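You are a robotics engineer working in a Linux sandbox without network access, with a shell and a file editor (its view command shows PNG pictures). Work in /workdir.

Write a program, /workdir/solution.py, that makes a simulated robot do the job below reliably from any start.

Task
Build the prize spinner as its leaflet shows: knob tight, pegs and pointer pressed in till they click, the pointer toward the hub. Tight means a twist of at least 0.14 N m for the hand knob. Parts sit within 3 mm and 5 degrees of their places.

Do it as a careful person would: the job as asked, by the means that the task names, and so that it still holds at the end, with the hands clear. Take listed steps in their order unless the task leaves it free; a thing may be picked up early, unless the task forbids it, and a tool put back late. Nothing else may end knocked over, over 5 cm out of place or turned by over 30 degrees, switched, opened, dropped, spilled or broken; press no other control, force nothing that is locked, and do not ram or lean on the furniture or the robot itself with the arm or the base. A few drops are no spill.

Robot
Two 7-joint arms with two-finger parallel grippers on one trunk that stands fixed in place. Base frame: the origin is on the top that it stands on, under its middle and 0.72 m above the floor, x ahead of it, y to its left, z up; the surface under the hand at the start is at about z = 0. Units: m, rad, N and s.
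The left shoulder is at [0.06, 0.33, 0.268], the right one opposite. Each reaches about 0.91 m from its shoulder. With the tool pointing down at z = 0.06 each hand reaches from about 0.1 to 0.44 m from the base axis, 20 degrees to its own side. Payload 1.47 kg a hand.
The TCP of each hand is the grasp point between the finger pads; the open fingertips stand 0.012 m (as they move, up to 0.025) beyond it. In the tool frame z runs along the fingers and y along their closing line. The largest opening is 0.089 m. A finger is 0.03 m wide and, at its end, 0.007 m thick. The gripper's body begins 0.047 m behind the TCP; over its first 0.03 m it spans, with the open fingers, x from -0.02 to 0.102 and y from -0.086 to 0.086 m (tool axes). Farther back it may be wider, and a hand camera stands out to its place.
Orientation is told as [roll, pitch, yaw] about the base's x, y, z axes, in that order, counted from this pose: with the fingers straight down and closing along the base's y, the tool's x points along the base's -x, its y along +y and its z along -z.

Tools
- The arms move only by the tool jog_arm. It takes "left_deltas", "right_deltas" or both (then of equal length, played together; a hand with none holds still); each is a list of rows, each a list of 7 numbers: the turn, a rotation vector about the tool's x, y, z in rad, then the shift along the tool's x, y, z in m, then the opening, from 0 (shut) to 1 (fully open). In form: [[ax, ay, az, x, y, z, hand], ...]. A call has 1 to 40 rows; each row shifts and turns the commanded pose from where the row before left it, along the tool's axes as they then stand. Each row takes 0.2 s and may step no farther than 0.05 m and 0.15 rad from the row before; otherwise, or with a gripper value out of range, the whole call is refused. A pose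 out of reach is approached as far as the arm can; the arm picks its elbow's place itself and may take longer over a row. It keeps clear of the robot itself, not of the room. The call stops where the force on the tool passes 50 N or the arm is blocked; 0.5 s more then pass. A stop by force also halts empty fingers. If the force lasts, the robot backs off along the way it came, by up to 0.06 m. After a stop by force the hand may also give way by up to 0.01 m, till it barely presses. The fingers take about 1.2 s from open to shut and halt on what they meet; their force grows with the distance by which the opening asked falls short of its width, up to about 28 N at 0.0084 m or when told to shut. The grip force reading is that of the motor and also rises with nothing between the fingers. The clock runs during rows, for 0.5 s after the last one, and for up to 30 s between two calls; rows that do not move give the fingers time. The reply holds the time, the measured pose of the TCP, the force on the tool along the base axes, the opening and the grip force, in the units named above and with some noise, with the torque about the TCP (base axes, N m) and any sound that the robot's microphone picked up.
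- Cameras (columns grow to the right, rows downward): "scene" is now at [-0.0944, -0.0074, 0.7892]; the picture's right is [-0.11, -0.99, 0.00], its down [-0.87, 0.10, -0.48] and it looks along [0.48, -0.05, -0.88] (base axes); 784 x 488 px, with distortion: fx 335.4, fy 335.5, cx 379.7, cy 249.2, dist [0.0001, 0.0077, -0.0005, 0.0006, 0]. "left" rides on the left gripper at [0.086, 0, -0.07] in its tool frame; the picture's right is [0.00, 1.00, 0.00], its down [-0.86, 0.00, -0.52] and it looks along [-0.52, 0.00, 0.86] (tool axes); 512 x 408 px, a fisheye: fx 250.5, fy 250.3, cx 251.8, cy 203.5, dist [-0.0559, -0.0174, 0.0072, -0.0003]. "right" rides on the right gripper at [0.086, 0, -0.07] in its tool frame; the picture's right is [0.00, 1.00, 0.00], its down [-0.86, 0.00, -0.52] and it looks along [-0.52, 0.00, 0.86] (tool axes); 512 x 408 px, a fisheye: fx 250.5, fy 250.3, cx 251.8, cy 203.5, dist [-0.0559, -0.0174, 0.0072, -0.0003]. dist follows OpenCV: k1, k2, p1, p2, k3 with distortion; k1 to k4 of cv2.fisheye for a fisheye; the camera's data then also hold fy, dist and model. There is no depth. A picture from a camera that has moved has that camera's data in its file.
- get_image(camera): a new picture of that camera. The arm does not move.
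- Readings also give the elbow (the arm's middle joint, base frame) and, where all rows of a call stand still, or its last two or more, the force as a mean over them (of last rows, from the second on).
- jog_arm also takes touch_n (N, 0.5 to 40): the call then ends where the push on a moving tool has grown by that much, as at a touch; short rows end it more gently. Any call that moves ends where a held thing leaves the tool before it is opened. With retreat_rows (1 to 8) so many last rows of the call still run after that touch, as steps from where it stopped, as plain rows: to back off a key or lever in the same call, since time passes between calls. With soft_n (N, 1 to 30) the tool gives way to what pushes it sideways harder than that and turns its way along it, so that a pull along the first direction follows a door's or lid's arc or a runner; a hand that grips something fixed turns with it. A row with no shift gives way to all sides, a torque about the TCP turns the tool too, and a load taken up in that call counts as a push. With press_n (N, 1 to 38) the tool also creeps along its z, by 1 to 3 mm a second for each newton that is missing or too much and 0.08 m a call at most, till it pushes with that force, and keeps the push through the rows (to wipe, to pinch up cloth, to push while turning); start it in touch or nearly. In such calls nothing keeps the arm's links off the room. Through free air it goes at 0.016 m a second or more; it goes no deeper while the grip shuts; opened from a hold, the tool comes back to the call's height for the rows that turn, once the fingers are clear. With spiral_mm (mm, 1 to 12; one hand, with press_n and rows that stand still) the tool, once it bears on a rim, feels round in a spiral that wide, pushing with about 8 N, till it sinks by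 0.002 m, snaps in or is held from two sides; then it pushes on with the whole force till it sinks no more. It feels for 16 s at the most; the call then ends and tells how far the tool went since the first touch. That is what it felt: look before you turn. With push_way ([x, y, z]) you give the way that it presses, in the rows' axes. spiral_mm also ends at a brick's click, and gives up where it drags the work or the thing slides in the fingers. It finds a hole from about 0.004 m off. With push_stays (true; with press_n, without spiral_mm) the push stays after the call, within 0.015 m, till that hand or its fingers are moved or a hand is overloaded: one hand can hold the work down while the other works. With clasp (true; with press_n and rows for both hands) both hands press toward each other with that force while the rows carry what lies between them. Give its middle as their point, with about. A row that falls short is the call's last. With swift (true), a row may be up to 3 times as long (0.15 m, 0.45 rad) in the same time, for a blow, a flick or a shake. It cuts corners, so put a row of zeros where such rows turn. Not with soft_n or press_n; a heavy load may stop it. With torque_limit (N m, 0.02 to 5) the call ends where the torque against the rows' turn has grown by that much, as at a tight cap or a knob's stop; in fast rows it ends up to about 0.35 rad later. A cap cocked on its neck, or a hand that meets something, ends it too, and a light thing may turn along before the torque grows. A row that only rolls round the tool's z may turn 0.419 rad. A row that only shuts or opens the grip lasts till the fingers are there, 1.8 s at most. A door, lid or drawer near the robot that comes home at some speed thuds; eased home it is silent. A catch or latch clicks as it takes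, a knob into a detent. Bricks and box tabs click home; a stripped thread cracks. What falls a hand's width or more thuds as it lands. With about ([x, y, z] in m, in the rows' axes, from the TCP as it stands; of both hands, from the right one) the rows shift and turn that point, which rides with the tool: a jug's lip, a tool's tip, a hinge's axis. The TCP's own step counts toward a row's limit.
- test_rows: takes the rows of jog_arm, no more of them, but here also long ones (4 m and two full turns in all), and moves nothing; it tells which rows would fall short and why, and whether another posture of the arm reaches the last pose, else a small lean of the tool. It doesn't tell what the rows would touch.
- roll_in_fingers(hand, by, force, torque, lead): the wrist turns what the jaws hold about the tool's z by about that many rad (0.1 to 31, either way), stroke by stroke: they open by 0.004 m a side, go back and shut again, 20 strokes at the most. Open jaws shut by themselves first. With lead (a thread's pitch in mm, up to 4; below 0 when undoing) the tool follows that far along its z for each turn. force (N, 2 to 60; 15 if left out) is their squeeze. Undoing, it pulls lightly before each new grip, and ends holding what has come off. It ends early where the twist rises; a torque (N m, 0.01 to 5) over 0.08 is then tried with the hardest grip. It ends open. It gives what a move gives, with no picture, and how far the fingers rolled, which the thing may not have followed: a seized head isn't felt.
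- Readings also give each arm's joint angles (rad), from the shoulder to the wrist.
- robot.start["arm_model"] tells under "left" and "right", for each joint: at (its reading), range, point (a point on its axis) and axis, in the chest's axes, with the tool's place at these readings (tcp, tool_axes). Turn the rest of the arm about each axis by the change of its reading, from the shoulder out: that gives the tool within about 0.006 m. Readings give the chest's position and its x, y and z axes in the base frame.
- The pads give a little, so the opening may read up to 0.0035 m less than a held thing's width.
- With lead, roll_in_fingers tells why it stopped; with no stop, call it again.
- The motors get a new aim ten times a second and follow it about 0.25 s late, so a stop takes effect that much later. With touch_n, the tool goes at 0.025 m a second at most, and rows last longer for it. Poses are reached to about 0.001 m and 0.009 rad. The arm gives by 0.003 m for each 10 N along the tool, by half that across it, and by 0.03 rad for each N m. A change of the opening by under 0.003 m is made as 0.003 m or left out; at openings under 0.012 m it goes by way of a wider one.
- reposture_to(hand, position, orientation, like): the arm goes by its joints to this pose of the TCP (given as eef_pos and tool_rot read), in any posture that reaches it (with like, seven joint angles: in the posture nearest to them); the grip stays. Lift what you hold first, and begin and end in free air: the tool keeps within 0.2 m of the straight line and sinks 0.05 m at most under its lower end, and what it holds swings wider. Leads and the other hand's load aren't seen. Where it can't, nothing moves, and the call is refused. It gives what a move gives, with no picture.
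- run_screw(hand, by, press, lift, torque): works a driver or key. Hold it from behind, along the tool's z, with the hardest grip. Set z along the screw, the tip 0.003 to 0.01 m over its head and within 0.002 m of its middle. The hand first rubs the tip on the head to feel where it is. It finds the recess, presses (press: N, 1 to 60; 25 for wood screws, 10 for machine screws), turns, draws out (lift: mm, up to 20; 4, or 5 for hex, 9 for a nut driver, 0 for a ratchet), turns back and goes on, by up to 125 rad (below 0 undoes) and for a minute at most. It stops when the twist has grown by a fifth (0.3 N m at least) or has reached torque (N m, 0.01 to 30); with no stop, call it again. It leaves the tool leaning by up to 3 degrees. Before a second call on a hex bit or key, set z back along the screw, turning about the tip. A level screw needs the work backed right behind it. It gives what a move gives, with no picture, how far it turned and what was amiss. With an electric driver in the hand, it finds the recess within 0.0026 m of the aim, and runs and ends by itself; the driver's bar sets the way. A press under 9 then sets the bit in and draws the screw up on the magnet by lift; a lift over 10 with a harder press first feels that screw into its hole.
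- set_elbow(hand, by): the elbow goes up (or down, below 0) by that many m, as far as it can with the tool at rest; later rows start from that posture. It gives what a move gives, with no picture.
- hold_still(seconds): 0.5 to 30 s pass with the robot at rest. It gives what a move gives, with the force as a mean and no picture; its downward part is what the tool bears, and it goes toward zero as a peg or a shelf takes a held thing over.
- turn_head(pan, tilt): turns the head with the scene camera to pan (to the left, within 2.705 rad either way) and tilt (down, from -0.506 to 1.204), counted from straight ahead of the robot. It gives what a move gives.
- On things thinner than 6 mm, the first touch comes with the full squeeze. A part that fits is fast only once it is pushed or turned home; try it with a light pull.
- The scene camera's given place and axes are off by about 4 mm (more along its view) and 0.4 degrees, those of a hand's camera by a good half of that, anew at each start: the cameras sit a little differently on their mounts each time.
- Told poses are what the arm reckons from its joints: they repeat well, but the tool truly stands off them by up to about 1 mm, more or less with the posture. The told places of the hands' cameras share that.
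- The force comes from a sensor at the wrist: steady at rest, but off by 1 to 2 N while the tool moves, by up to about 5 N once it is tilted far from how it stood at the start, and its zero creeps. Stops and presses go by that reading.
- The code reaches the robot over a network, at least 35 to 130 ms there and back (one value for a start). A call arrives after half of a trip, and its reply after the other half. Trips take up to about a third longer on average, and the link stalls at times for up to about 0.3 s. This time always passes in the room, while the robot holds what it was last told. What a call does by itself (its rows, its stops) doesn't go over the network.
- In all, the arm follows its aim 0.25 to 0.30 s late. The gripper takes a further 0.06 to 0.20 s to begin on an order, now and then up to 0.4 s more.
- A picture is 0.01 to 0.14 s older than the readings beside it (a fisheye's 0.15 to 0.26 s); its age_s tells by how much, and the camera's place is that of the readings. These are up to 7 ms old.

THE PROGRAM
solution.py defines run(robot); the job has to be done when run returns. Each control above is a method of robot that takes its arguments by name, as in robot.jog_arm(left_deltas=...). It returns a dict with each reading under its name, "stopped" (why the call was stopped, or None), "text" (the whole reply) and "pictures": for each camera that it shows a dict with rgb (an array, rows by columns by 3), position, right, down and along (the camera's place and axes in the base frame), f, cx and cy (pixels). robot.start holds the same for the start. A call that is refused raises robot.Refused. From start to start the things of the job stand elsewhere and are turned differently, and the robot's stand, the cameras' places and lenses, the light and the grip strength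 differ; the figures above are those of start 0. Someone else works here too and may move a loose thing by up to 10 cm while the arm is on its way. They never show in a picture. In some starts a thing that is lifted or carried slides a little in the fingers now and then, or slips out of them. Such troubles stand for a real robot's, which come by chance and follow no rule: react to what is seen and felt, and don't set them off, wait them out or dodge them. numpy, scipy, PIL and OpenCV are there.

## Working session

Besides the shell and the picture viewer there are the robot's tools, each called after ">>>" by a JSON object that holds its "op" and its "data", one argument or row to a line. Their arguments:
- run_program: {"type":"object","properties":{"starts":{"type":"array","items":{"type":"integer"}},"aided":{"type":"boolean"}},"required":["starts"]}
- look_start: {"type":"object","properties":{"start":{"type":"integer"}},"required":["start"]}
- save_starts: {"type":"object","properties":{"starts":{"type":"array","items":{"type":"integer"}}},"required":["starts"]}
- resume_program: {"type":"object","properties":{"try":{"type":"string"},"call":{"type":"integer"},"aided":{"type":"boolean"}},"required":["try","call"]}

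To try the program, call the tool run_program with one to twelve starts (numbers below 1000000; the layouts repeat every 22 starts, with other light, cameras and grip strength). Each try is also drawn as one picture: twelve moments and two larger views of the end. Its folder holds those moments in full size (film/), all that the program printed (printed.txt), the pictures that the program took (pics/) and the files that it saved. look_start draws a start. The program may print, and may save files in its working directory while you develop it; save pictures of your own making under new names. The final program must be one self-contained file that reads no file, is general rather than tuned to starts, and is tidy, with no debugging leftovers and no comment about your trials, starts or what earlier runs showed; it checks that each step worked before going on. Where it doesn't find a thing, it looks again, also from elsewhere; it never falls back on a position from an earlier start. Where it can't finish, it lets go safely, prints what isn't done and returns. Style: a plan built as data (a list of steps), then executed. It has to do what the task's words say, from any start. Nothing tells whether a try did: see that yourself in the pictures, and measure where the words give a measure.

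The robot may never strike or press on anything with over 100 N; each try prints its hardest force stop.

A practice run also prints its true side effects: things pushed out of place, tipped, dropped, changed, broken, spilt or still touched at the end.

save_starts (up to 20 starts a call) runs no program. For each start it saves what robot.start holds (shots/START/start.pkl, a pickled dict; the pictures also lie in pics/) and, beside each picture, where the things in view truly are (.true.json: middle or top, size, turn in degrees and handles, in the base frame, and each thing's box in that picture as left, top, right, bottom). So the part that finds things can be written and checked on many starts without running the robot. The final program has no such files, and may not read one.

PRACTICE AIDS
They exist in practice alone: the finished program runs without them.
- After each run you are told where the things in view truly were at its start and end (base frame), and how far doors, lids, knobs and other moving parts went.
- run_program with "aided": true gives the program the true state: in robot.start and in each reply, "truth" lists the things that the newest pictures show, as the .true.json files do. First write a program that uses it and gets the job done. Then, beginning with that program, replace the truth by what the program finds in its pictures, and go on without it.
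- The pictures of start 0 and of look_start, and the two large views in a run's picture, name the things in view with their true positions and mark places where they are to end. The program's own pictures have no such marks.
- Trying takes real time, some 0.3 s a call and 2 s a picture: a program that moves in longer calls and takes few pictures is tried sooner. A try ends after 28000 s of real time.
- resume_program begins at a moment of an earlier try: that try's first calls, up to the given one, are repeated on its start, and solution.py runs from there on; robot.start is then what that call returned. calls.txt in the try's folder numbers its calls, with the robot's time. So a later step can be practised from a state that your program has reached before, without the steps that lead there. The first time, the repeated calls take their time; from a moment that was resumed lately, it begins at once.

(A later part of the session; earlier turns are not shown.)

```bash
cd /workdir && wc -l src/*.py && cat dev/build.sh && cat src/a_geometry.py src/b_seeing.py
```

```text
  205 src/a_geometry.py
  168 src/b_seeing.py
  350 src/c_kit.py
  245 src/d_hands.py
  826 src/e_work.py
   68 src/f_plan.py
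 1862 total
# build.sh [final | - | statefile] [stop step] [extra file]
cd /workdir
if [ "$1" = final ]; then cat src/[a-f]*.py | grep -v '#dbg$' > solution.py; else cat src/[a-f]*.py dev/dbg.py > solution.py
if [ -f "$1" ]; then echo "RESUME = $(cat $1)" >> solution.py; python3 -c "print('call',eval(open('$1').read())['call'])"; fi
if [ -n "$2" ]; then echo "STOP = $2" >> solution.py; fi
if [ -n "$3" ]; then cat $3 >> solution.py; fi
fi
python3 -c "import solution"; wc -l solution.py
"""Builds the prize spinner with two arms, guided by the hand cameras.

The steps are listed in PLAN at the end of the file.  Units: m, rad, N, s.
"""
import math
import time
from dataclasses import dataclass, field, replace
from functools import cached_property

import cv2
import numpy as np
from scipy.ndimage import gaussian_filter1d
from scipy.spatial.transform import Rotation

MM = 0.001
X, Y, UP = np.eye(3)
TOOL_DOWN = np.diag([-1.0, 1.0, -1.0])


class Trouble(Exception):
    """A step cannot be carried on."""


# ------------------------------------------------------------------ geometry

def turn(vector):
    return Rotation.from_rotvec(vector).as_matrix()


def turn_vector(matrix):
    return Rotation.from_matrix(matrix).as_rotvec()


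def unit(vector):
    return vector / (np.linalg.norm(vector, axis=-1, keepdims=True) + 1e-12)


def level(vector):
    return vector * [1, 1, 0]


def heading(angle):
    return np.array([math.cos(angle), math.sin(angle), 0.0])


def bearing(vector):
    return math.atan2(vector[1], vector[0])


def wrap(angle, period=2 * math.pi):
    return (angle + period / 2) % period - period / 2


def sunflower(number):
    """The numbered point of a pattern that fills the ground around its middle evenly."""
    return 0.25 * MM * math.sqrt(number) * heading(2.4 * number)


def swing(a, b):
    """The shortest turn from direction a to direction b."""
    axis = np.cross(a, b)
    return turn(unit(axis) * math.atan2(np.linalg.norm(axis), np.dot(a, b)))


def downward(yaw, lean=0.0):
    """Tool axes with the fingers down; lean tips them about their closing line."""
    return turn(UP * yaw) @ turn(Y * lean) @ TOOL_DOWN


@dataclass
class Pose:
    at: np.ndarray
    axes: np.ndarray = field(default_factory=lambda: np.eye(3))

    def __matmul__(self, other):
        return Pose(self.place(other.at), self.axes @ other.axes)

    def place(self, points):
        return points @ self.axes.T + self.at

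    def place_edges(self, edges):
        return np.c_[self.place(edges[:, :3]), edges[:, 3:] @ self.axes.T]

    def inverse(self):
        return Pose(-self.at @ self.axes, self.axes.T)

    def shifted(self, by):
        return Pose(self.at + by, self.axes)

    def spun(self, angle):
        """Turned about the plumb line through its origin."""
        return Pose(self.at, turn(UP * angle) @ self.axes)

    def nudged(self, change):
        """Shifted by change[:3] and turned by change[3:] along its own axes."""
        return self @ Pose(change[:3], turn(change[3:]))

    @property
    def yaw(self):
        return bearing((swing(self.axes[:, 2], UP) @ self.axes)[:, 0])

    @property
    def tilt(self):
        return math.acos(np.clip(self.axes[2, 2], -1, 1))


def tool_yaw(tool):
    return Pose(tool.at, tool.axes @ TOOL_DOWN).yaw


# -------------------------------------------------------------------- shapes

def circle(radius, count=24, middle=(0, 0)):
    """A polygon whose sides touch the circle."""
    angles = np.arange(count) * 2 * math.pi / count
    return np.c_[np.cos(angles), np.sin(angles)] * radius / math.cos(math.pi / count) + middle


def rectangle(x0, x1, y0, y1):
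    return np.array([[x0, y0], [x1, y0], [x1, y1], [x0, y1]], float)


def trace(corners, z, spacing=3.0, closed=True):
    """Points and tangents (rows of six) along a level polygon given in mm."""
    corners = np.c_[corners, np.full(len(corners), z)]
    ends = np.roll(corners, -1, 0) if closed else corners[1:]
    rows = []
    for a, b in zip(corners, ends):
        count = max(1, round(np.linalg.norm(b - a) / spacing))
        rows += [np.r_[(a + (b - a) * (i + 0.5) / count) * MM, unit(b - a)] for i in range(count)]
    return np.array(rows)


class Prism:
    """An upright convex solid; its corners (anticlockwise) and heights are in mm."""

    def __init__(self, corners, low, high, spacing=3.0, domed=False):
        self.top, self.bottom = trace(corners, high, spacing), trace(corners, low, spacing)
        self.domed = domed
        self.corners = np.c_[corners, np.zeros(len(corners))] * MM
        self.sides = unit(np.cross(np.roll(self.corners, -1, 0) - self.corners, UP))
        self.normals = np.r_[self.sides, [UP, -UP]]
        self.limits = np.r_[(self.sides * self.corners).sum(1), high * MM, -low * MM]
        count = max(1, round((high - low) / spacing))
        self.heights = (low + (high - low) * (np.arange(count) + 0.5) / count) * MM

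    def edges(self, eye):
        """Its rims, and the upright edges that bound it as seen from eye."""
        facing = ((eye - self.corners) * self.sides).sum(1) > 0
        uprights = [np.r_[corner + UP * z, UP]
                    for corner in self.corners[facing != np.roll(facing, 1)] for z in self.heights]
        top = self.top
        if self.domed:
            top = top[((eye - top[:, :3]) * np.cross(top[:, 3:], UP)).sum(1) < 0]
        return np.r_[top, self.bottom, np.reshape(uprights, (-1, 6))]

    def hides(self, points, eye, margin):
        outside = points @ self.normals.T - self.limits - margin
        rate = (eye - points) @ self.normals.T + 1e-12
        crossing = -outside / rate
        enters = np.where(rate < 0, crossing, 0).max(1)
        leaves = np.where(rate > 0, crossing, 1).min(1)
        return np.maximum(enters, 0) < np.minimum(leaves, 1)


class Shape:
    """Solids, and marks (rims of holes, printed lines) on their upper faces."""

    def __init__(self, solids, marks=(), plain=()):
        self.solids = list(solids) + list(plain)
        self.outlined = solids
        self.marks = np.concatenate([np.zeros((0, 6)), *marks])

    @cached_property
    def rims(self):
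        """Points that reach as far as its solids do."""
        return np.concatenate([rim[:, :3] for solid in self.solids for rim in (solid.top, solid.bottom)])

    def holds(self, points, margin):
        return np.any([(points @ solid.normals.T < solid.limits + margin).all(-1) for solid in self.solids], axis=0)

    def hides(self, points, eye, margin):
        hidden = np.zeros(len(points), bool)
        for solid in self.solids:
            hidden |= solid.hides(points, eye, margin)
        return hidden

    def edges(self, eye):
        """Points and tangents of the edges that show from eye, in its own axes."""
        edges = np.concatenate([self.marks] + [solid.edges(eye) for solid in self.outlined])
        return edges[~self.hides(edges[:, :3], eye, -0.15 * MM)]


def finger_shape(width):
    half = width / MM / 2
    sections = ((half + 0.8, half + 9, -20, 25), (half + 0.8, half + 14, -20, 8), (half + 1, half + 38, -60, -17))
    return Shape([Prism(rectangle(-15, 15, *sorted((side * inner, side * outer))), low, high, 5)
                  for side in (-1, 1) for inner, outer, low, high in sections])


def hand_points(width):
    """Points all over the hand's underside, in the tool's axes."""
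    body = [[x, y, -47] for x in range(-20, 103, 10) for y in range(-85, 86, 10) if x <= 20 or abs(y) <= 35]
    return np.concatenate([solid.top[:, :3] for solid in finger_shape(width).solids] + [np.array(body) * MM])


# -------------------------------------------------------------------- seeing

def told_pose(picture):
    u, _, vt = np.linalg.svd(np.array([picture["right"], picture["down"], picture["along"]]).T)
    return Pose(np.array(picture["position"], float), u @ vt)


class View:
    """One picture of a hand's fisheye camera."""

    LAST_ROW = 335
    WIDEST_ANGLE = 0.98

    def __init__(self, picture, tool, mount):
        self.image = picture["rgb"].astype(np.float32)
        self.focal = np.array([picture["f"], picture["fy"]])
        self.centre = np.array([picture["cx"], picture["cy"]])
        self.distortion = np.r_[picture["dist"][:4][::-1], 1]
        self.told = told_pose(picture)
        self.camera = self.told.nudged(mount)
        self.tool = tool
        self.blinds = []        # shapes and poses of what is in the way

    @cached_property
    def board_colour(self):
        """The colour of the tan board, which is picked out against the hand's white body."""
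        white = np.median(self.image[-28:-8, 200:310].reshape(-1, 3), axis=0) + 1
        pixels = self.image[:self.LAST_ROW:4, ::4].reshape(-1, 3) + 1
        red, green, blue = np.log(pixels / white).T
        tan = pixels[(abs(red - green - 0.13) < 0.13) & (abs(blue - green + 0.33) < 0.17) & (green > -0.7)]
        if len(tan) < 50:
            return white * [1.42, 1.25, 0.93]
        return np.median(tan[tan[:, 1] >= np.percentile(tan[:, 1], 40)], axis=0)

    def project(self, points, camera=None):
        camera = camera or self.camera
        local = (points - camera.at) @ camera.axes
        across = np.hypot(local[..., 0], local[..., 1]) + 1e-12
        angle = np.arctan2(across, local[..., 2])
        spread = angle * np.polyval(self.distortion, np.minimum(angle, 1.3) ** 2) / across
        return local[..., :2] * spread[..., None] * self.focal + self.centre

    def frames(self, points):
        pixels = self.project(points)
        ahead = unit(points - self.camera.at) @ self.camera.axes[:, 2]
        return ((ahead > math.cos(self.WIDEST_ANGLE)) & (pixels > 5).all(-1)
                & (pixels < [self.image.shape[1] - 6, self.LAST_ROW]).all(-1))

    def shows(self, points, blinds=()):
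        shown = self.frames(points)
        for shape, pose in [*self.blinds, *blinds]:
            back = pose.inverse()
            shown &= ~shape.hides(back.place(points), back.place(self.camera.at), 0.8 * MM)
        return shown

    def sample(self, pixels):
        pixels = pixels.astype(np.float32)
        return cv2.remap(self.image, pixels[..., 0], pixels[..., 1], cv2.INTER_CUBIC)

    def match(self, shape, pose, reach, blinds=()):
        """Pairs the shape's visible edges with picture edges up to reach pixels away."""
        edges = shape.edges(pose.inverse().place(self.camera.at))
        edges = edges[self.shows(pose.place(edges[:, :3]), blinds)]
        if not len(edges):
            return Matches(self, np.zeros((0, 3)), *np.zeros((2, 0, 2)), np.zeros(0))
        pixels = self.project(pose.place(edges[:, :3]))
        along = unit(self.project(pose.place(edges[:, :3] + 0.1 * MM * edges[:, 3:])) - pixels)
        across = along[:, ::-1] * [1, -1]
        steps = np.arange(-reach - 2, reach + 2.01, 0.25)
        line = pixels[:, None] + steps[:, None] * across[:, None]
        profile = sum(self.sample(line + side * along[:, None]) for side in (-0.8, 0, 0.8)) / 3
        slope = 4 * np.linalg.norm(gaussian_filter1d(profile, 2.5, axis=1, order=1), axis=2)
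        before, peak, after = slope[:, :-2], slope[:, 1:-1], slope[:, 2:]
        steps = steps[1:-1]
        is_peak = (peak >= before) & (peak > after) & (abs(steps) <= reach)
        merit = is_peak * peak * np.exp(-0.5 * (steps / (0.7 * reach)) ** 2)
        best = np.arange(len(edges)), merit.argmax(1)
        bend = np.minimum(before[best] - 2 * peak[best] + after[best], -1e-6)
        offset = steps[best[1]] + 0.25 * np.clip(0.5 * (before[best] - after[best]) / bend, -1, 1)
        contrast = is_peak[best] * peak[best] / (4 + 0.06 * profile.mean((1, 2)))
        return Matches(self, edges[:, :3], pixels + offset[:, None] * across, across, np.clip(contrast, 0, 1) ** 2)


@dataclass
class Matches:
    view: View
    points: np.ndarray
    pixels: np.ndarray
    across: np.ndarray
    weights: np.ndarray

    def misses(self, pose, camera=None):
        return ((self.view.project(pose.place(self.points), camera) - self.pixels) * self.across).sum(1)


@dataclass
class Sighting:
    pose: Pose
    support: float      # share of the visible edges that the picture confirms
    count: int          # number of visible edge points


def clearest(sightings):
    return max(sightings, key=lambda sighting: sighting.support)


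def solve(misses, weights, change, spread, scale):
    """Improves change by robust least squares; its parts are expected to lie within spread."""
    spread = np.asarray(spread, float)
    free = np.flatnonzero(spread)
    change = change.copy()
    for _ in range(3):
        now = misses(change)
        slopes = np.array([misses(change + 1e-6 * np.eye(len(spread))[i]) - now for i in free]).T / 1e-6
        trust = weights / (scale ** 2 + now ** 2)
        normal = slopes.T @ (slopes * trust[:, None]) + np.diag(spread[free] ** -2)
        change[free] -= np.linalg.solve(normal, slopes.T @ (trust * now) + change[free] / spread[free] ** 2)
    return change


def fit(views, shape, guess, spread, reach=5, blinds=()):
    """Moves the shape from guess until its edges lie on those in the views."""
    def misses(change):
        return np.concatenate([matches.misses(guess.nudged(change)) for matches in found])

    change = np.zeros(6)
    for limit in [r for r in (12, 8, 5, 3, 2) if r <= reach] + [1.5, 1.5]:
        found = [view.match(shape, guess.nudged(change), limit, blinds) for view in views]
        weights = np.concatenate([matches.weights for matches in found])
        if len(weights) < 6:
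            return Sighting(guess, 0.0, len(weights))
        change = solve(misses, weights, change, spread, limit / 4)
    support = np.mean((abs(misses(change)) < 0.9) * np.sqrt(weights))
    return Sighting(guess.nudged(change), float(support), len(weights))


def crossing(views, points):
    """Where the lines from the views' cameras through the points come closest together."""
    rays = [unit(point - view.camera.at) for view, point in zip(views, points)]
    across = [1.002 * np.eye(3) - np.outer(ray, ray) for ray in rays]
    return np.linalg.solve(sum(across), sum(matrix @ point for matrix, point in zip(across, points)))


def finger_middle(view, width):
    """Where along the tool's y the middle between the fingertips shows, or None if they are unclear."""
    places = []
    for side in (-1, 1):
        edge = np.array([[0.015, side * (width / 2 + 0.0073), z, *UP] for z in np.linspace(0.017, 0.023, 8)])
        sighting = fit([view], Shape([], [edge]), view.tool, [0, 2 * MM, 0, 0, 0, 0], 3)
        if sighting.support < 0.8:
            return None
        places.append((view.tool.inverse() @ sighting.pose).at[1])
    return np.mean(places) if abs(places[0] - places[1]) < 2.5 * MM else None


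def calibrate(views, shape, guess):
    """Finds how the camera really sits on its mount, from views of one thing that lies still."""
    def misses(change):
        return np.concatenate([m.misses(guess.nudged(change[:6]), m.view.told.nudged(change[6:])) for m in found])

    found = [view.match(shape, fit([view], shape, guess, FREE, 8).pose, 1.5) for view in views]
    weights = np.concatenate([matches.weights for matches in found])
    change = np.zeros(12)
    for scale in (3, 1, 0.5, 0.4):
        change = solve(misses, weights, change, FREE + [1 * MM] * 3 + [0.002] * 3, scale)
    return change[6:], guess.nudged(change[:6]), float(np.median(abs(misses(change))))
```

```bash
cd /workdir && cat src/c_kit.py
```

```text
# ------------------------------------------------------------------- the kit

# Heights that things stand at.  RACK is the bottom of the rack's holes.
TABLE, BOARD, RACK, RAILS, RACK_TOP, DECK = 0.0, 0.012, 0.014, 0.020, 0.022, 0.036
FLOORS = (BOARD, RACK_TOP, TABLE)

SLIDE = [5 * MM, 5 * MM, 0, 0, 0, 0]
SLIDE_AND_TURN = [5 * MM, 5 * MM, 0, 0, 0, 0.1]
ON_BOARD = [5 * MM, 5 * MM, 1 * MM, 0.003, 0.003, 0.1]
FREE = [10 * MM] * 3 + [0.05] * 3
ANYHOW = [8 * MM] * 3 + [0.15] * 3
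SNUG = [0.7 * MM] * 3 + [0.05] * 3


@dataclass(eq=False)
class Part:
    """A piece of the kit.  Its origin lies on its axis, at its lower end."""
    name: str
    shape: Shape
    face: Prism             # the solid whose top face is searched for
    swatches: tuple         # (points, colour range) pairs that tell it from other things
    rests: tuple            # heights at which it may stand, the usual one first
    clarity: float          # the least support for a sighting
    height: float
    width: float = 0.0      # between the pads
    grip_height: float = 0.0    # of the fingertips over its lower end
    bored: bool = False
    turns: tuple = (0.0,)   # the turns that are searched
    cell: float = 1 * MM        # the step of the search
    tilts: tuple = ()       # those that are searched, if it has toppled

    @property
    def eye(self):
        """The middle of the face that is searched for."""
        return UP * self.face.top[0, 2]

    @property
    def middle(self):
        return UP * self.height / 2

    @property
    def small(self):
        return self.cell <= MM

    @property
    def round(self):
        return len(self.turns) == 1 and self.small

    @property
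    def fallen(self):
        return bool(self.tilts)

    @property
    def flat(self):
        return self.height < self.width / 2

    def resting(self, point, axes):
        """Its pose with these axes on the floor at point, which the place for the fingers lies over."""
        return Pose(point - level(axes[:, 2]) * self.grip_height - UP * (self.shape.rims @ axes[2]).min(), axes)

    def attitudes(self, ways, tilts):
        """Its axes when it is tilted these ways by these angles, and rolled about itself."""
        return [turn(UP * way) @ turn(Y * tilt) @ turn(UP * roll)
                for tilt in tilts for way in (ways if 0 < tilt < 3 else ways[:1]) for roll in self.turns[::4]]


def swatch(corners, z, brightness, red, blue):
    """A colour relative to the board: ranges of brightness, log red/green and log blue/green."""
    return trace(corners, z, 100)[:, :3], np.array([brightness, red, blue])


def ring(name, radius, height, grip_height, rests, *colour):
    body = Prism(circle(radius), 0, height)
    shape = Shape([body], [trace(circle(4.1, 12), height)])
    face = swatch(circle(0.7 * radius, 12), height, *colour)
    return Part(name, shape, body, (face,), rests, 0.65, height * MM, 2 * radius * MM, grip_height * MM, bored=True)


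SECTOR = math.pi / 4
HOLES = np.array([0.080 * heading((k + 0.5) * SECTOR) + 0.009 * UP for k in range(8)])
SOCKET = np.array([0.113, 0.0, 0.0])


def make_wheel():
    disc, hub = Prism(circle(95, 72), 0, 9, 8), Prism(circle(17.8), 9, 26.6)
    marks = [trace(circle(4.25, 12), 26.6)]
    for hole in HOLES[:, :2] / MM:
        marks.append(trace(circle(3.5, 10, hole), 9))
        marks += [trace(np.outer(span, unit(hole)), 9, 4, False) for span in ((42, 74), (86, 92))]
    teal, red = ((0.4, 1.2), (-1.5, -0.45), (0.1, 0.7)), ((0.35, 1.2), (0.35, 1.3), (-0.1, 0.6))
    spots = np.array([heading(a)[:2] * r for a in (-0.25, 0.25, math.pi - 0.25, math.pi + 0.25) for r in (62, 88)])
    swatches = tuple((np.c_[points, np.full(len(points), 9)] * MM, np.array(colour))
                     for points, colour in ((spots, teal), (spots[:, ::-1], red)))
    return Part("wheel", Shape([hub], marks, [disc]), disc, swatches, (BOARD,), 0.65, 0.0266, 0.035, 0.012, cell=2.5 * MM)


def make_plinth():
    slab = Prism(rectangle(-90, 140, -90, 90), -22, 0, 8)
    shape = Shape([slab, Prism(circle(3.85, 12), 0, 54.8)], [trace(rectangle(107.7, 118.3, -5.3, 5.3), 0, 1.5)])
    wood = swatch(circle(70, 12, (25, 0)), 0, (0.25, 0.8), (-0.15, 0.3), (0.05, 0.45))
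    return Part("plinth", shape, slab, (wood,), (DECK,), 0.62, 0.062, turns=np.radians(np.arange(-88, 90, 2)), cell=2.5 * MM)


def make_pointer():
    corners = np.array([[-24.6, 0], [-4.2, -10.9], [11.8, -7.9], [11.8, 7.9], [-4.2, 10.9]])
    head = Prism(corners, 52.5, 64, 2)
    shape = Shape([head, Prism(rectangle(-7.8, 7.8, -7.8, 7.8), 12.5, 52.5), Prism(rectangle(-5, 5, -5, 5), 0, 12.5, 2)])
    red = swatch(0.5 * corners, 64, (0.25, 1.1), (0.45, 1.8), (0, 0.6))
    return Part("pointer", shape, head, (red,), (RACK, *FLOORS), 0.6, 0.064, 0.022, 0.0465, turns=np.radians(np.arange(-180, 180, 10)))


def make_peg():
    body = Prism(circle(5.8), 8, 27.4, 1.5, domed=True)
    wood = swatch(circle(2.5, 6), 28.5, (0.12, 0.95), (-0.2, 0.5), (-0.3, 0.45))
    return Part("peg", Shape([body, Prism(circle(3.1, 16), 0, 8, 1.5)]), body, (wood,), (RACK, *FLOORS), 0.88, 0.0274, 0.0116, 0.013, cell=0.7 * MM)


def make_knob():
    body = Prism(circle(15.2), 10.6, 20.5)
    grey = [swatch(circle(r, 12), 20.5, (0.1, 0.75), (-0.35, 0.05), (0.15, 0.55)) for r in (2, 10)]
    return Part("knob", Shape([body], plain=[Prism(circle(8.5), 0, 10.6)]), body, tuple(grey), FLOORS, 0.6, 0.0205, 0.031, 0.009)


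def toppled(part, shape, waist, core, colour, tilts):
    """The part as it looks when it has fallen over.

    It is gripped at the height waist along its axis; core are points within it that show its colour from any side.
    """
    return replace(part, name="toppled " + part.name, shape=shape, swatches=((core, np.array(colour)),),
                   rests=(BOARD,), clarity=0.5, grip_height=waist * MM, bored=False, tilts=tuple(np.radians(tilts)))


def toppled_ring(part, *colour):
    height = part.height / MM
    shape = Shape(part.shape.solids, [trace(circle(4.1, 12), z) for z in (0, height)])
    core = np.concatenate([trace(circle(0.35 * part.width / MM, 8), share * height)[:, :3] for share in (0.15, 0.85)])
    return toppled(part, shape, height / 2, core, colour, (30, 60, 90))


PLINTH, WHEEL, POINTER, PEG, KNOB = make_plinth(), make_wheel(), make_pointer(), make_peg(), make_knob()
COLLAR = ring("collar", 14.9, 14, 5, FLOORS, (1.0, 2.4), (-0.35, 0), (0.15, 0.55))
BEARING = ring("bearing", 11.6, 9, 2, FLOORS, (0.55, 2.2), (-0.35, 0), (0.15, 0.55))
WASHER = ring("washer", 12.7, 4, 0, (RAILS, BOARD, TABLE), (0.25, 1.7), (-0.35, 0.35), (-1.5, 0.1))
TOPPLED = {
    COLLAR: toppled_ring(COLLAR, (0.6, 2.4), (-0.35, 0.05), (0.1, 0.55)),
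    BEARING: toppled_ring(BEARING, (0.3, 2.2), (-0.35, 0.05), (0.1, 0.55)),
    WASHER: toppled_ring(WASHER, (0.1, 1.7), (-0.2, 0.45), (-2.5, -0.2)),
    KNOB: toppled(KNOB, Shape([Prism(circle(15.2), 10.6, 21), Prism(circle(8.5), 0, 10.6)], [trace(circle(3, 12), 0)]),
                  15, trace(circle(13, 12), 16)[:, :3], ((0.03, 0.75), (-0.35, 0.15), (0.05, 0.65)), (55, 90, 180)),
    PEG: toppled(PEG, Shape([Prism(circle(5.8, 16), 8, 29.8, 1.5), Prism(circle(3.1, 12), 0, 8, 1.5)]),
                 19, np.outer(range(12, 28, 2), UP * MM), ((0.08, 0.55), (-0.1, 0.5), (-0.1, 0.45)), (90, 180)),
    POINTER: toppled(POINTER, POINTER.shape, 52.5, np.outer(range(5, 62, 6), UP * MM),
                     ((0.15, 1.2), (0.45, 2.2), (-0.1, 0.7)), (68, 88)),
}
RACK_SHAPE = Shape([Prism(circle(40), -20, 6.5)])
FURNITURE = Shape([Prism(rectangle(*sides), -40, top, 1000) for *sides, top in (     # about the middle of the board
    (-500, 500, -700, 700, -12),    # table
    (-160, 160, -400, 400, 0),      # board
    (-139, -39, -390, -176, 10),    # peg rack
    (10, 50, -230, -190, 14),       # pointer's stand
    (10, 40, -379, -357, 8))])      # washer's rails


# ------------------------------------------------------------------- finding

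def colours(view, points):
    """Brightness, log red/green and log blue/green at the points, relative to the board."""
    rgb = (view.sample(view.project(points)[None])[0].clip(0) + 2) / view.board_colour
    return np.c_[rgb.mean(1), np.log(rgb[:, [0, 2]] / rgb[:, [1]])]


def within(seen, limits):
    return ((seen >= limits[:, 0]) & (seen <= limits[:, 1])).all(1)


def has_colours(view, part, pose, blinds=()):
    for points, limits in part.swatches:
        points = pose.place(points)
        points = points[view.shows(points, blinds)]
        if len(points) < 2:
            return False
        seen = colours(view, points)
        if np.mean(within(seen, limits)) < (0.4 if part.fallen else 0.7):
            return False
    if part.bored:
        bore = colours(view, pose.place(trace(circle(1.5, 4), part.face.top[0, 2] / MM)[:, :3]))
        return bore[:, 0].min() < 0.55 * np.percentile(seen[:, 0], 20) or np.median(bore[:, 2]) > seen[:, 2].max() + 0.3
    return True


def plan_grid(middle, cell, half):
    offsets = np.arange(-half, half + 1) * cell
    return middle + np.dstack([*np.meshgrid(offsets, offsets), np.zeros([len(offsets)] * 2)])


def outline_places(view, outlines, cell, middle, reach, count):
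    """Where, on middle's level and within reach of it, the picture's edges best follow one of the outlines.

    Gives pairs of an outline's number and a place.
    """
    margin = math.ceil(max(abs(outline[:, :2]).max() for outline in outlines) / cell) + 1
    grid = plan_grid(middle, cell, math.ceil(reach / cell) + margin)
    plan = cv2.GaussianBlur(view.sample(view.project(grid)), (0, 0), 0.8)
    slope = cv2.Sobel(plan, cv2.CV_32F, 1, 0, scale=1 / 8) + 1j * cv2.Sobel(plan, cv2.CV_32F, 0, 1, scale=1 / 8)
    floor = (2 + 0.02 * plan.mean(2)) ** 2
    grain = view.frames(grid) * (slope ** 2).sum(2) / ((abs(slope) ** 2).sum(2) + floor)
    grain = np.dstack([grain.real, grain.imag]).astype(np.float32)
    scores = []
    for outline in outlines:
        across = -(outline[:, 3] + 1j * outline[:, 4]) ** 2
        stencil = np.zeros((2 * margin + 1, 2 * margin + 1, 2), np.float32)
        columns, rows = (np.round(outline[:, :2] / cell).astype(int) + margin).T
        np.add.at(stencil, (rows, columns), np.c_[across.real, across.imag] / len(outline))
        scores.append(cv2.matchTemplate(grain, stencil, cv2.TM_CCORR))
    best, which = np.max(scores, axis=0), np.argmax(scores, axis=0)
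    rows, columns = np.nonzero((best == cv2.dilate(best, np.ones((7, 7)))) & (best > 0.15))
    return [(which[rows[i], columns[i]], grid[rows[i] + margin, columns[i] + margin])
            for i in np.argsort(-best[rows, columns])[:count]]


def standing_guesses(view, part, middle, reach):
    """Poses on the floor around middle at which the part's top face seems to show."""
    turns = [Pose(-part.eye).spun(angle) for angle in part.turns]
    outlines = [pose.place_edges(part.face.top) for pose in turns]
    return [turns[number].shifted(place) for number, place in
            outline_places(view, outlines, part.cell, middle + part.eye, reach, 80 if part.small else 4)]


def cast_outline(shape, pose, eye):
    """The shape's edges as they show from eye against the level z = 0."""
    edges = pose.place_edges(shape.edges(pose.inverse().place(eye)))
    here, onward = (eye + (points - eye) * eye[2] / (eye[2] - points[:, 2:])
                    for points in (edges[:, :3], edges[:, :3] + 0.1 * MM * edges[:, 3:]))
    return np.c_[here, unit(onward - here)]


def toppled_guesses(view, part, middle, reach, possible):
    """Poses on the floor around middle at which the toppled part's outline seems to show, where its colour does."""
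    spots = plan_grid(middle, 3 * MM, math.ceil(reach / (3 * MM))).reshape(-1, 3)
    spots = spots[view.shows(spots + UP * 8 * MM)]
    spots = spots[within(colours(view, spots + UP * 8 * MM), part.swatches[0][1])] if len(spots) else spots
    poses = [part.resting(np.zeros(3), axes) for axes in part.attitudes(np.radians(np.arange(0, 360, 15)), part.tilts)]
    poses = [pose.shifted(-level(pose.place(part.middle))) for pose in poses]
    tiles = np.round((spots - middle) / 0.06)
    for tile in np.unique(tiles, axis=0):
        patch = spots[(tiles == tile).all(1)]
        if len(patch) >= 4 and any(map(possible, patch)):
            centre = (patch.min(0) + patch.max(0)) / 2
            outlines = [cast_outline(part.shape, pose, view.camera.at - centre) for pose in poses]
            span = np.ptp(patch, axis=0).max() / 2 + 0.015
            for number, place in outline_places(view, outlines, part.cell, centre, span, 8):
                if possible(place):
                    yield poses[number].shifted(place)


def is_racked(part, pose):
    """Whether the part stands in a hole of its rack."""
    return part.rests[0] == RACK and abs(pose.at[2] - RACK) < MM


def settle_wheel(view, guess, spread, blinds=()):
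    """Fits the wheel in the turn, nearest to that of guess, at which its colours come right."""
    best = clearest(fit([view], WHEEL.shape, guess.nudged(np.r_[0, 0, 0, UP * angle]), spread, 5, blinds)
                    for angle in np.radians([0, -15, 15, -7, 7, 22]))
    for sectors in (0, 1, -1, 2):
        pose = best.pose.nudged(np.r_[0, 0, 0, UP * sectors * SECTOR])
        if has_colours(view, WHEEL, pose, blinds):
            return Sighting(pose, best.support, best.count)
    return Sighting(guess, 0.0, 0)


def stands_out(view, part, pose):
    """How clearly the part's colour differs from that of its surroundings, taken evenly over all its sides."""
    eye = pose.inverse().place(view.camera.at)
    edges = part.shape.edges(eye)
    aside = 2.5 * MM * unit(np.cross(edges[:, 3:], edges[:, :3] - eye))
    around, aside = np.r_[edges[:, :3] + aside, edges[:, :3] - aside], np.r_[aside, -aside] @ pose.axes.T
    outside = ~part.shape.hides(around + 0.05 * unit(around - eye), eye, 1.5 * MM)
    around, aside = pose.place(around[outside]), aside[outside]
    seen, body = colours(view, around), np.median(colours(view, pose.place(part.swatches[0][0])), axis=0)
    contrast = abs(np.log(seen[:, 0] / body[0])) + 2 * abs(seen[:, 1:] - body[1:]).sum(1)
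    contrast = np.minimum(1, contrast / max(0.25, 0.5 * np.median(contrast))) * (0.5 + 0.5 * view.shows(around))
    sides = np.round(np.arctan2(aside[:, 1], aside[:, 0]) / SECTOR) % 8
    return np.mean([contrast[sides == side].mean() for side in np.unique(sides)])


def grounded(views, part, pose, solids):
    """The nearest pose at which the part rests on one of the solids: in the line of sight of one view, else plumb."""
    way = unit(pose.place(part.middle) - views[0].camera.at) if len(views) == 1 else -UP
    steps = np.arange(-50, 51, 2) * MM
    points = pose.place(part.shape.rims) + steps[:, None, None] * way
    sunk = np.any([shape.holds(place.inverse().place(points), -2 * MM).any(1) for shape, place in solids], axis=0)
    return pose.shifted(way * min(steps[:-1][sunk[1:] & ~sunk[:-1]] - MM, key=abs, default=0.0))


def settle_toppled(views, part, guess, solids):
    """Fits a toppled part that lies on or against the solids."""
    pose = fit(views, part.shape, guess, ANYHOW, 5, solids).pose
    sighting = fit(views, part.shape, grounded(views, part, pose, solids), SNUG, 2, solids)
    sighting.support *= np.mean([stands_out(view, part, sighting.pose) for view in views]) ** 2
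    return sighting


def measure_toppled(views, part, poses, solids):
    """The pose of a toppled part that agrees with two views, given its pose in each; None if there is none."""
    middle = crossing(views, [pose.place(part.middle) for pose in poses])
    ways, tilts = [bearing(side * pose.axes[:, 2]) for pose in poses for side in (1, -1)], (0.0, *part.tilts)
    best = clearest(settle_toppled(views, part, Pose(middle - axes @ part.middle, axes), solids)
                    for axes in part.attitudes(ways, tilts))
    print("   measured", best.pose.place(part.middle) / MM, "tilt %.0f way %.0f sup %.2f" % (math.degrees(best.pose.tilt), math.degrees(bearing(best.pose.axes[:, 2])), best.support))  #dbg
    if best.support < 0.6:
        return None
    if not part.round:
        return best.pose
    axes, = part.attitudes([bearing(best.pose.axes[:, 2])], [min(tilts, key=lambda tilt: abs(tilt - best.pose.tilt))])
    return Pose(best.pose.place(part.middle) - axes @ part.middle, axes)


def find(view, part, middle, reach, blinds, rests, possible=np.any):
    """The poses of all such parts that rest within reach of middle, the clearest first."""
    clarity = part.clarity - (0.05 if part.fallen else 0.15) * (reach < 0.03)
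    spread = SLIDE if part.round else SLIDE_AND_TURN if part.small else ON_BOARD

    def merit(sighting):
        return sighting.support + 0.12 * (abs(sighting.pose.at[2] - part.rests[0]) < MM and not part.fallen)

    def direction(sighting):
        return unit(sighting.pose.place(part.middle if part.fallen else part.eye) - view.camera.at)

    found = []
    for floor in (level(middle) + UP * rest for rest in rests):
        if part.fallen:
            guesses = [grounded([view], part, pose, blinds) for pose in toppled_guesses(view, part, floor, reach, possible)]
            found += [settle_toppled([view], part, pose, blinds) for pose in guesses if has_colours(view, part, pose, blinds)]
            continue
        for pose in standing_guesses(view, part, floor, reach):
            if part is WHEEL:
                found.append(settle_wheel(view, pose, spread, blinds))
            elif possible(pose.at) and has_colours(view, part, pose, blinds):
                rack = [(RACK_SHAPE, pose)] if is_racked(part, pose) else []
                found += [fit([view], part.shape, pose, spread, pixels, [*blinds, *rack]) for pixels in (3, 5)]
    distinct = []
    for sighting in sorted(found, key=merit, reverse=True):
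        if (sighting.support > clarity and sighting.count >= 15 and has_colours(view, part, sighting.pose, blinds)
                and all(np.linalg.norm(direction(sighting) - direction(other)) > 0.05 for other in distinct)):
            distinct.append(sighting)
    if distinct: print("    found", part.name, [(*np.round(s.pose.at / MM, 1).tolist(), round(float(s.support), 2), *[round(math.degrees(s.pose.tilt))] * bool(part.attitudes)) for s in distinct])  #dbg
    return [sighting.pose for sighting in distinct]
```

```bash
cd /workdir && cat src/d_hands.py src/f_plan.py
```

```text
# --------------------------------------------------------------------- hands

FULL_WIDTH = 0.0888
FINGER_WIDTH = 0.03
FINGERTIP = 0.0247      # how far the fingertips stand beyond the TCP
CLEAR_HEIGHT = 0.135    # all that stands on the board is lower than this
SIDEWAYS_GIVE = 0.3     # a loaded arm yields outward by this share of what it yields upward


@dataclass
class Load:
    part: Part
    hold: Pose          # the part in the tool's axes
    home: Pose          # where the part stood


class Hand:
    """One arm.  It keeps track of the pose that was commanded, as rows build on that."""

    def __init__(self, robot, side):
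        self.robot, self.side = robot, side
        self.sign = 1 if side == "left" else -1
        self.shoulder = np.array([0.06, 0.33 * self.sign, 0.268])
        self.mount = np.zeros(6)
        self.camera_places = []     # the tool in the camera's axes, as told with each picture
        self.middles = []           # where the camera saw the middle between the fingers
        self.load = None
        self.lost_at = None         # where its load slipped out
        self.clicked = False
        self.read(robot.start)
        self.tare()
        self.opening = self.width
        self.aim = self.tool

    def read(self, reply):
        side = self.side
        rotation = Rotation.from_euler("xyz", reply[side + "_tool_rot"]).as_matrix()
        self.tool = Pose(np.array(reply[side + "_eef_pos"]), rotation @ TOOL_DOWN)
        self.force = np.array(reply[side + "_ft_force"])
        self.torque = np.array(reply[side + "_wrist_torque"])
        self.width = reply[side + "_width"]
        self.squeeze = reply[side + "_grip_force"]
        self.joints = reply[side + "_joint angles"]
        self.stopped = reply["stopped"]
        self.clicked |= any(line.startswith("heard:") and ("snap" in line or "click" in line)
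                            for line in reply["text"].splitlines())

    def tare(self):
        """From now on pressure, drag and clicked tell what is new."""
        self.idle, self.clicked = self.force, False

    @property
    def pressure(self):
        """How hard the hand pushes down."""
        return self.force[2] - self.idle[2]

    @property
    def drag(self):
        """How hard it is pushed sideways."""
        return np.linalg.norm(level(self.force - self.idle))

    @property
    def carried(self):
        """Where the held part is."""
        return self.tool @ self.load.hold

    def holding_at(self, pose):
        """The tool's pose that puts the held part at pose."""
        return pose @ self.load.hold.inverse()

    def shown_load(self, view):
        """The held part, if any, as something in the view's way."""
        return [(self.load.part.shape, view.tool @ self.load.hold)] if self.load else []

    def outward(self, point):
        return bearing(point - self.shoulder)

    def twist(self, pose, near=math.pi):
        """How far the wrist is wound at this pose; it reaches from about 0.3 to 5.9."""
        return near + wrap(tool_yaw(pose) - self.outward(pose.at) - near)

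    def path(self, goal, step):
        """Poses on a straight line to goal, turning the way that the wrist can go."""
        start = self.aim
        twist_from = self.twist(start, math.pi + self.sign * self.joints[6])
        small = np.linalg.norm(turn_vector(start.axes.T @ goal.axes)) < 0.2
        twist_to = self.twist(goal, twist_from if small else math.pi)
        lean_from, lean_to = (turn_vector(swing(-UP, pose.axes[:, 2])) for pose in (start, goal))
        count = max(1, math.ceil(np.linalg.norm(goal.at - start.at) / step))
        while True:
            poses = []
            for share in np.linspace(0, 1, count + 1):
                at = start.at + share * (goal.at - start.at)
                yaw = self.outward(at) + twist_from + share * (twist_to - twist_from)
                poses.append(Pose(at, turn(lean_from + share * (lean_to - lean_from)) @ downward(yaw)))
            if all(np.linalg.norm(turn_vector(a.axes.T @ b.axes)) < 0.145 for a, b in zip(poses, poses[1:])):
                return poses[1:]
            count += 1

    def jog(self, poses, **options):
        """Runs through the poses, one a row."""
        rows, before = [], self.aim
        for pose in poses:
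            step = before.inverse() @ pose
            rows.append([*map(float, np.r_[turn_vector(step.axes), step.at]), min(1.0, self.opening / FULL_WIDTH)])
            before = pose
        for first in range(0, len(rows), 40):
            self.read(self.robot.jog_arm(**{self.side + "_deltas": rows[first:first + 40]}, **options))
            if self.stopped:
                break
        self.aim = self.tool if self.stopped or "press_n" in options else poses[-1]
        if self.load and self.opening == 0 and self.width < self.load.part.width / 2:
            part, self.load, self.lost_at = self.load.part, None, self.tool.at
            raise Trouble(f"the {part.name} slipped out of the fingers")

    def move(self, goal, step=0.04):
        """Goes to goal through free air and makes sure that it got there."""
        for _ in range(3):
            self.jog(self.path(goal, step))
            if self.stopped:
                raise Trouble(f"the {self.side} arm was stopped: {self.stopped}")
            error = self.tool.at - goal.at
            error_turn = turn_vector(self.tool.axes @ goal.axes.T)
            if np.linalg.norm(error) < 1.8 * MM and np.linalg.norm(error_turn) < 0.015:
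                self.aim = Pose(goal.at + 0.25 * error, turn(0.25 * error_turn) @ goal.axes)
                return
            print("   resync", self.side, error / MM, error_turn)  #dbg
            self.aim = self.tool
            if np.linalg.norm(error) > 5 * MM:
                self.ease()
                break
        raise Trouble(f"the {self.side} hand cannot reach {np.round(goal.at, 3)}")

    def feel_to(self, goal, newtons):
        """Goes slowly toward goal; tells whether it got there without meeting that force."""
        self.jog(self.path(goal, 0.004), touch_n=newtons)
        return not self.stopped

    def rise(self):
        """Goes straight up until the fingers and their load clear everything."""
        lowest = min(self.aim.at[2] - FINGERTIP, self.carried.at[2] if self.load else math.inf)
        if lowest < CLEAR_HEIGHT - 0.005:
            self.move(self.aim.shifted(UP * (CLEAR_HEIGHT - lowest)), 0.025)

    def travel(self, goal, opening=None):
        """Goes up, across and down to goal."""
        turning = np.linalg.norm(turn_vector(self.aim.axes.T @ goal.axes)) > 0.3
        if turning or np.linalg.norm(level(goal.at - self.aim.at)) > 0.012:
            self.rise()
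            self.opening = self.opening if opening is None else opening
            hang = max(FINGERTIP, self.tool.at[2] - self.carried.at[2] if self.load else 0)
            if goal.at[2] < CLEAR_HEIGHT + hang - 0.005:
                self.move(Pose(level(goal.at) + UP * (CLEAR_HEIGHT + hang), goal.axes))
        self.opening = self.opening if opening is None else opening
        self.move(goal, 0.03)

    def tap_in(self, mouth, depth):
        """Finds the close fit that the held part enters at mouth by light taps around it; tells whether it is in."""
        self.move(self.holding_at(mouth.shifted(UP * 2 * MM)), 0.01)
        self.tare()
        middle = self.aim.shifted(0.5 * level(mouth.at - self.carried.at))
        sink, taps, lift = 3 * MM, 0, []
        while taps < 36:
            spot = middle.shifted(sunflower(taps) - UP * sink)
            self.jog([spot.shifted(UP * height * MM) for height in lift] + [spot])
            print("     tap", taps, np.round((self.carried.at - mouth.at) / MM, 1), round(self.pressure, 1))  #dbg
            if self.pressure > 1.5:
                sink, taps, lift = sink - MM * (self.pressure > 5), taps + 1, [4, 4, 2]
            elif mouth.at[2] - self.carried.at[2] < depth:
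                sink, lift = sink + 1.2 * MM, []
            else:
                return True
        self.ease(5 * MM)
        return False

    def push(self, anchor, line, step):
        """Presses down step by step, keeping the tool's point anchor on the plumb line through line.

        Yields that point's height after each step.
        """
        stiff = 0.0
        while True:
            before = self.tool.place(anchor)
            astray = level(line - before)
            astray[abs(astray) < 0.5 * MM] = 0
            give = SIDEWAYS_GIVE * stiff * step * heading(self.outward(line))
            self.jog([self.aim.shifted(0.6 * astray - give - UP * step)])
            if self.stopped:
                raise Trouble(f"the {self.side} arm was stopped: {self.stopped}")
            height = self.tool.place(anchor)[2]
            stiff = np.clip(1 - (before[2] - height) / step, 0, 1) * (self.pressure > 1.5)
            print("     push z %.2f F %.1f side %s f %s" % (height / MM, self.pressure, np.round((self.tool.place(anchor) - line)[:2] / MM, 2), self.force[:2]))  #dbg
            yield height

    def wring(self):
        """Twists the held part to and fro about its upright axis, which eases a tight fit."""
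        axis = Pose(self.carried.at)
        arm = axis.inverse() @ self.aim
        self.jog([axis.spun(angle) @ arm for angle in (0.08, 0.14, 0.04, -0.08, -0.14, -0.04, 0)])
        print("     push z %.2f F %.1f side [0 0] f [0 0]" % (self.carried.at[2] / MM, self.pressure))  #dbg

    def tug(self, height):
        """Lifts the held part by up to height, but stops if it is held fast; tells whether it is."""
        self.ease()
        start = self.aim
        for share in np.linspace(0, 1, round(height / (1.4 * MM)) + 1)[1:]:
            self.jog([start.shifted(UP * height * share)])
            print("     tug %.1f %.1f" % ((self.tool.at[2] - start.at[2]) / MM, self.pressure))  #dbg
            if self.pressure < -2:
                self.jog(self.path(start, 3 * MM))
                return True
        return False

    def ease(self, up=0.0):
        """Takes the load off the arm by asking for the pose that it has."""
        self.jog([self.tool.shifted(UP * up * share) for share in ((0.2, 0.5, 1) if up else (0,))])

    def grip(self, opening):
        self.opening = opening
        self.jog([self.aim])

    def release(self, margin=0.012):
        part, self.load = self.load.part, None
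        self.grip(max(part.width, self.width) + margin)

    def roll(self, **options):
        self.read(self.robot.roll_in_fingers(hand=self.side, **options))
        self.aim, self.opening = self.tool, self.width

    def look(self):
        """A picture at rest.  The camera's pose is told more finely than the tool's, so the view goes by that."""
        time.sleep(0.45)
        picture = self.robot.get_image(camera=self.side)["pictures"][self.side]
        camera = told_pose(picture)
        self.camera_places.append(camera.inverse() @ self.tool)
        tool = Pose(np.mean([place.at for place in self.camera_places], axis=0),
                    Rotation.from_matrix([place.axes for place in self.camera_places]).mean().as_matrix())
        view = View(picture, camera @ tool, self.mount)
        middle = finger_middle(view, self.width) if self.load else None
        if middle is not None:
            self.middles.append(middle)
        view.blinds.append((finger_shape(self.width), view.tool))
        return view


# ------------------------------------------------------------------ the plan

@dataclass
class Step:
    name: str
    side: str
    skill: object
    details: tuple = ()
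    attempts: int = 8


PLAN = [
    Step("set up the left camera", "left", Workshop.prepare_left),
    Step("find the plinth", "left", Workshop.find_plinth),
    Step("put the collar on the axle", "left", Workshop.thread, (COLLAR,)),
    Step("put the bearing on the axle", "left", Workshop.thread, (BEARING,)),
    Step("put the wheel on the axle", "left", Workshop.thread, (WHEEL,)),
    Step("set up the right camera", "right", Workshop.prepare_right),
    Step("put the washer on the axle", "right", Workshop.thread, (WASHER,)),
    Step("screw the knob tight", "right", Workshop.screw_on, (KNOB,)),
    *[step for number in range(1, len(HOLES) + 1) for step in (
        Step(f"press in peg {number}", "right", Workshop.fit_peg, (PEG, number)),
        Step(f"turn the wheel on after peg {number}", "right", Workshop.turn_wheel))],
    Step("check the pegs", "right", Workshop.check_pegs),
    Step("press in the pointer", "right", Workshop.fit_pointer, (POINTER,)),
    Step("have the spinner back in its place", "right", Workshop.slide_back),
    Step("look the spinner over", "right", Workshop.inspect),
    Step("clear the hand away", "right", Workshop.park),
]


def attempt(name, skill, shop, hand, *details):
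    """Runs a skill; tells whether it worked."""
    try:
        skill(shop, hand, *details)
    except (Trouble, hand.robot.Refused) as trouble:
        print(f"{name}: {trouble}")
        return False
    return True


def carry_out(step, shop):
    hand = shop.hands[step.side]
    for number in range(step.attempts):
        if attempt(step.name, step.skill, shop, hand, *step.details):
            return True
        if number % 3 == 2:
            attempt("put back for a new grip", Workshop.put_back, shop, hand)
        attempt("look again", Workshop.recover, shop, hand)
    attempt("let go", Workshop.put_back, shop, hand)
    return False


def run(robot):
    robot = Spy(robot)  #dbg
    shop = Workshop(robot)
    first = load_state(shop)  #dbg
    for number, step in enumerate(PLAN):
        if number < first: continue  #dbg
        dump_state(shop, number, robot)  #dbg
        if number >= STOP: return  #dbg
        print("== %s (call %d, look %d, t %.0f)" % (step.name, robot.calls, robot.n, robot.last["t"]))  #dbg
        if not carry_out(step, shop):
            print("Not done: " + "; ".join(left.name for left in PLAN[number:]))
            return
    print("The spinner is built.")
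```

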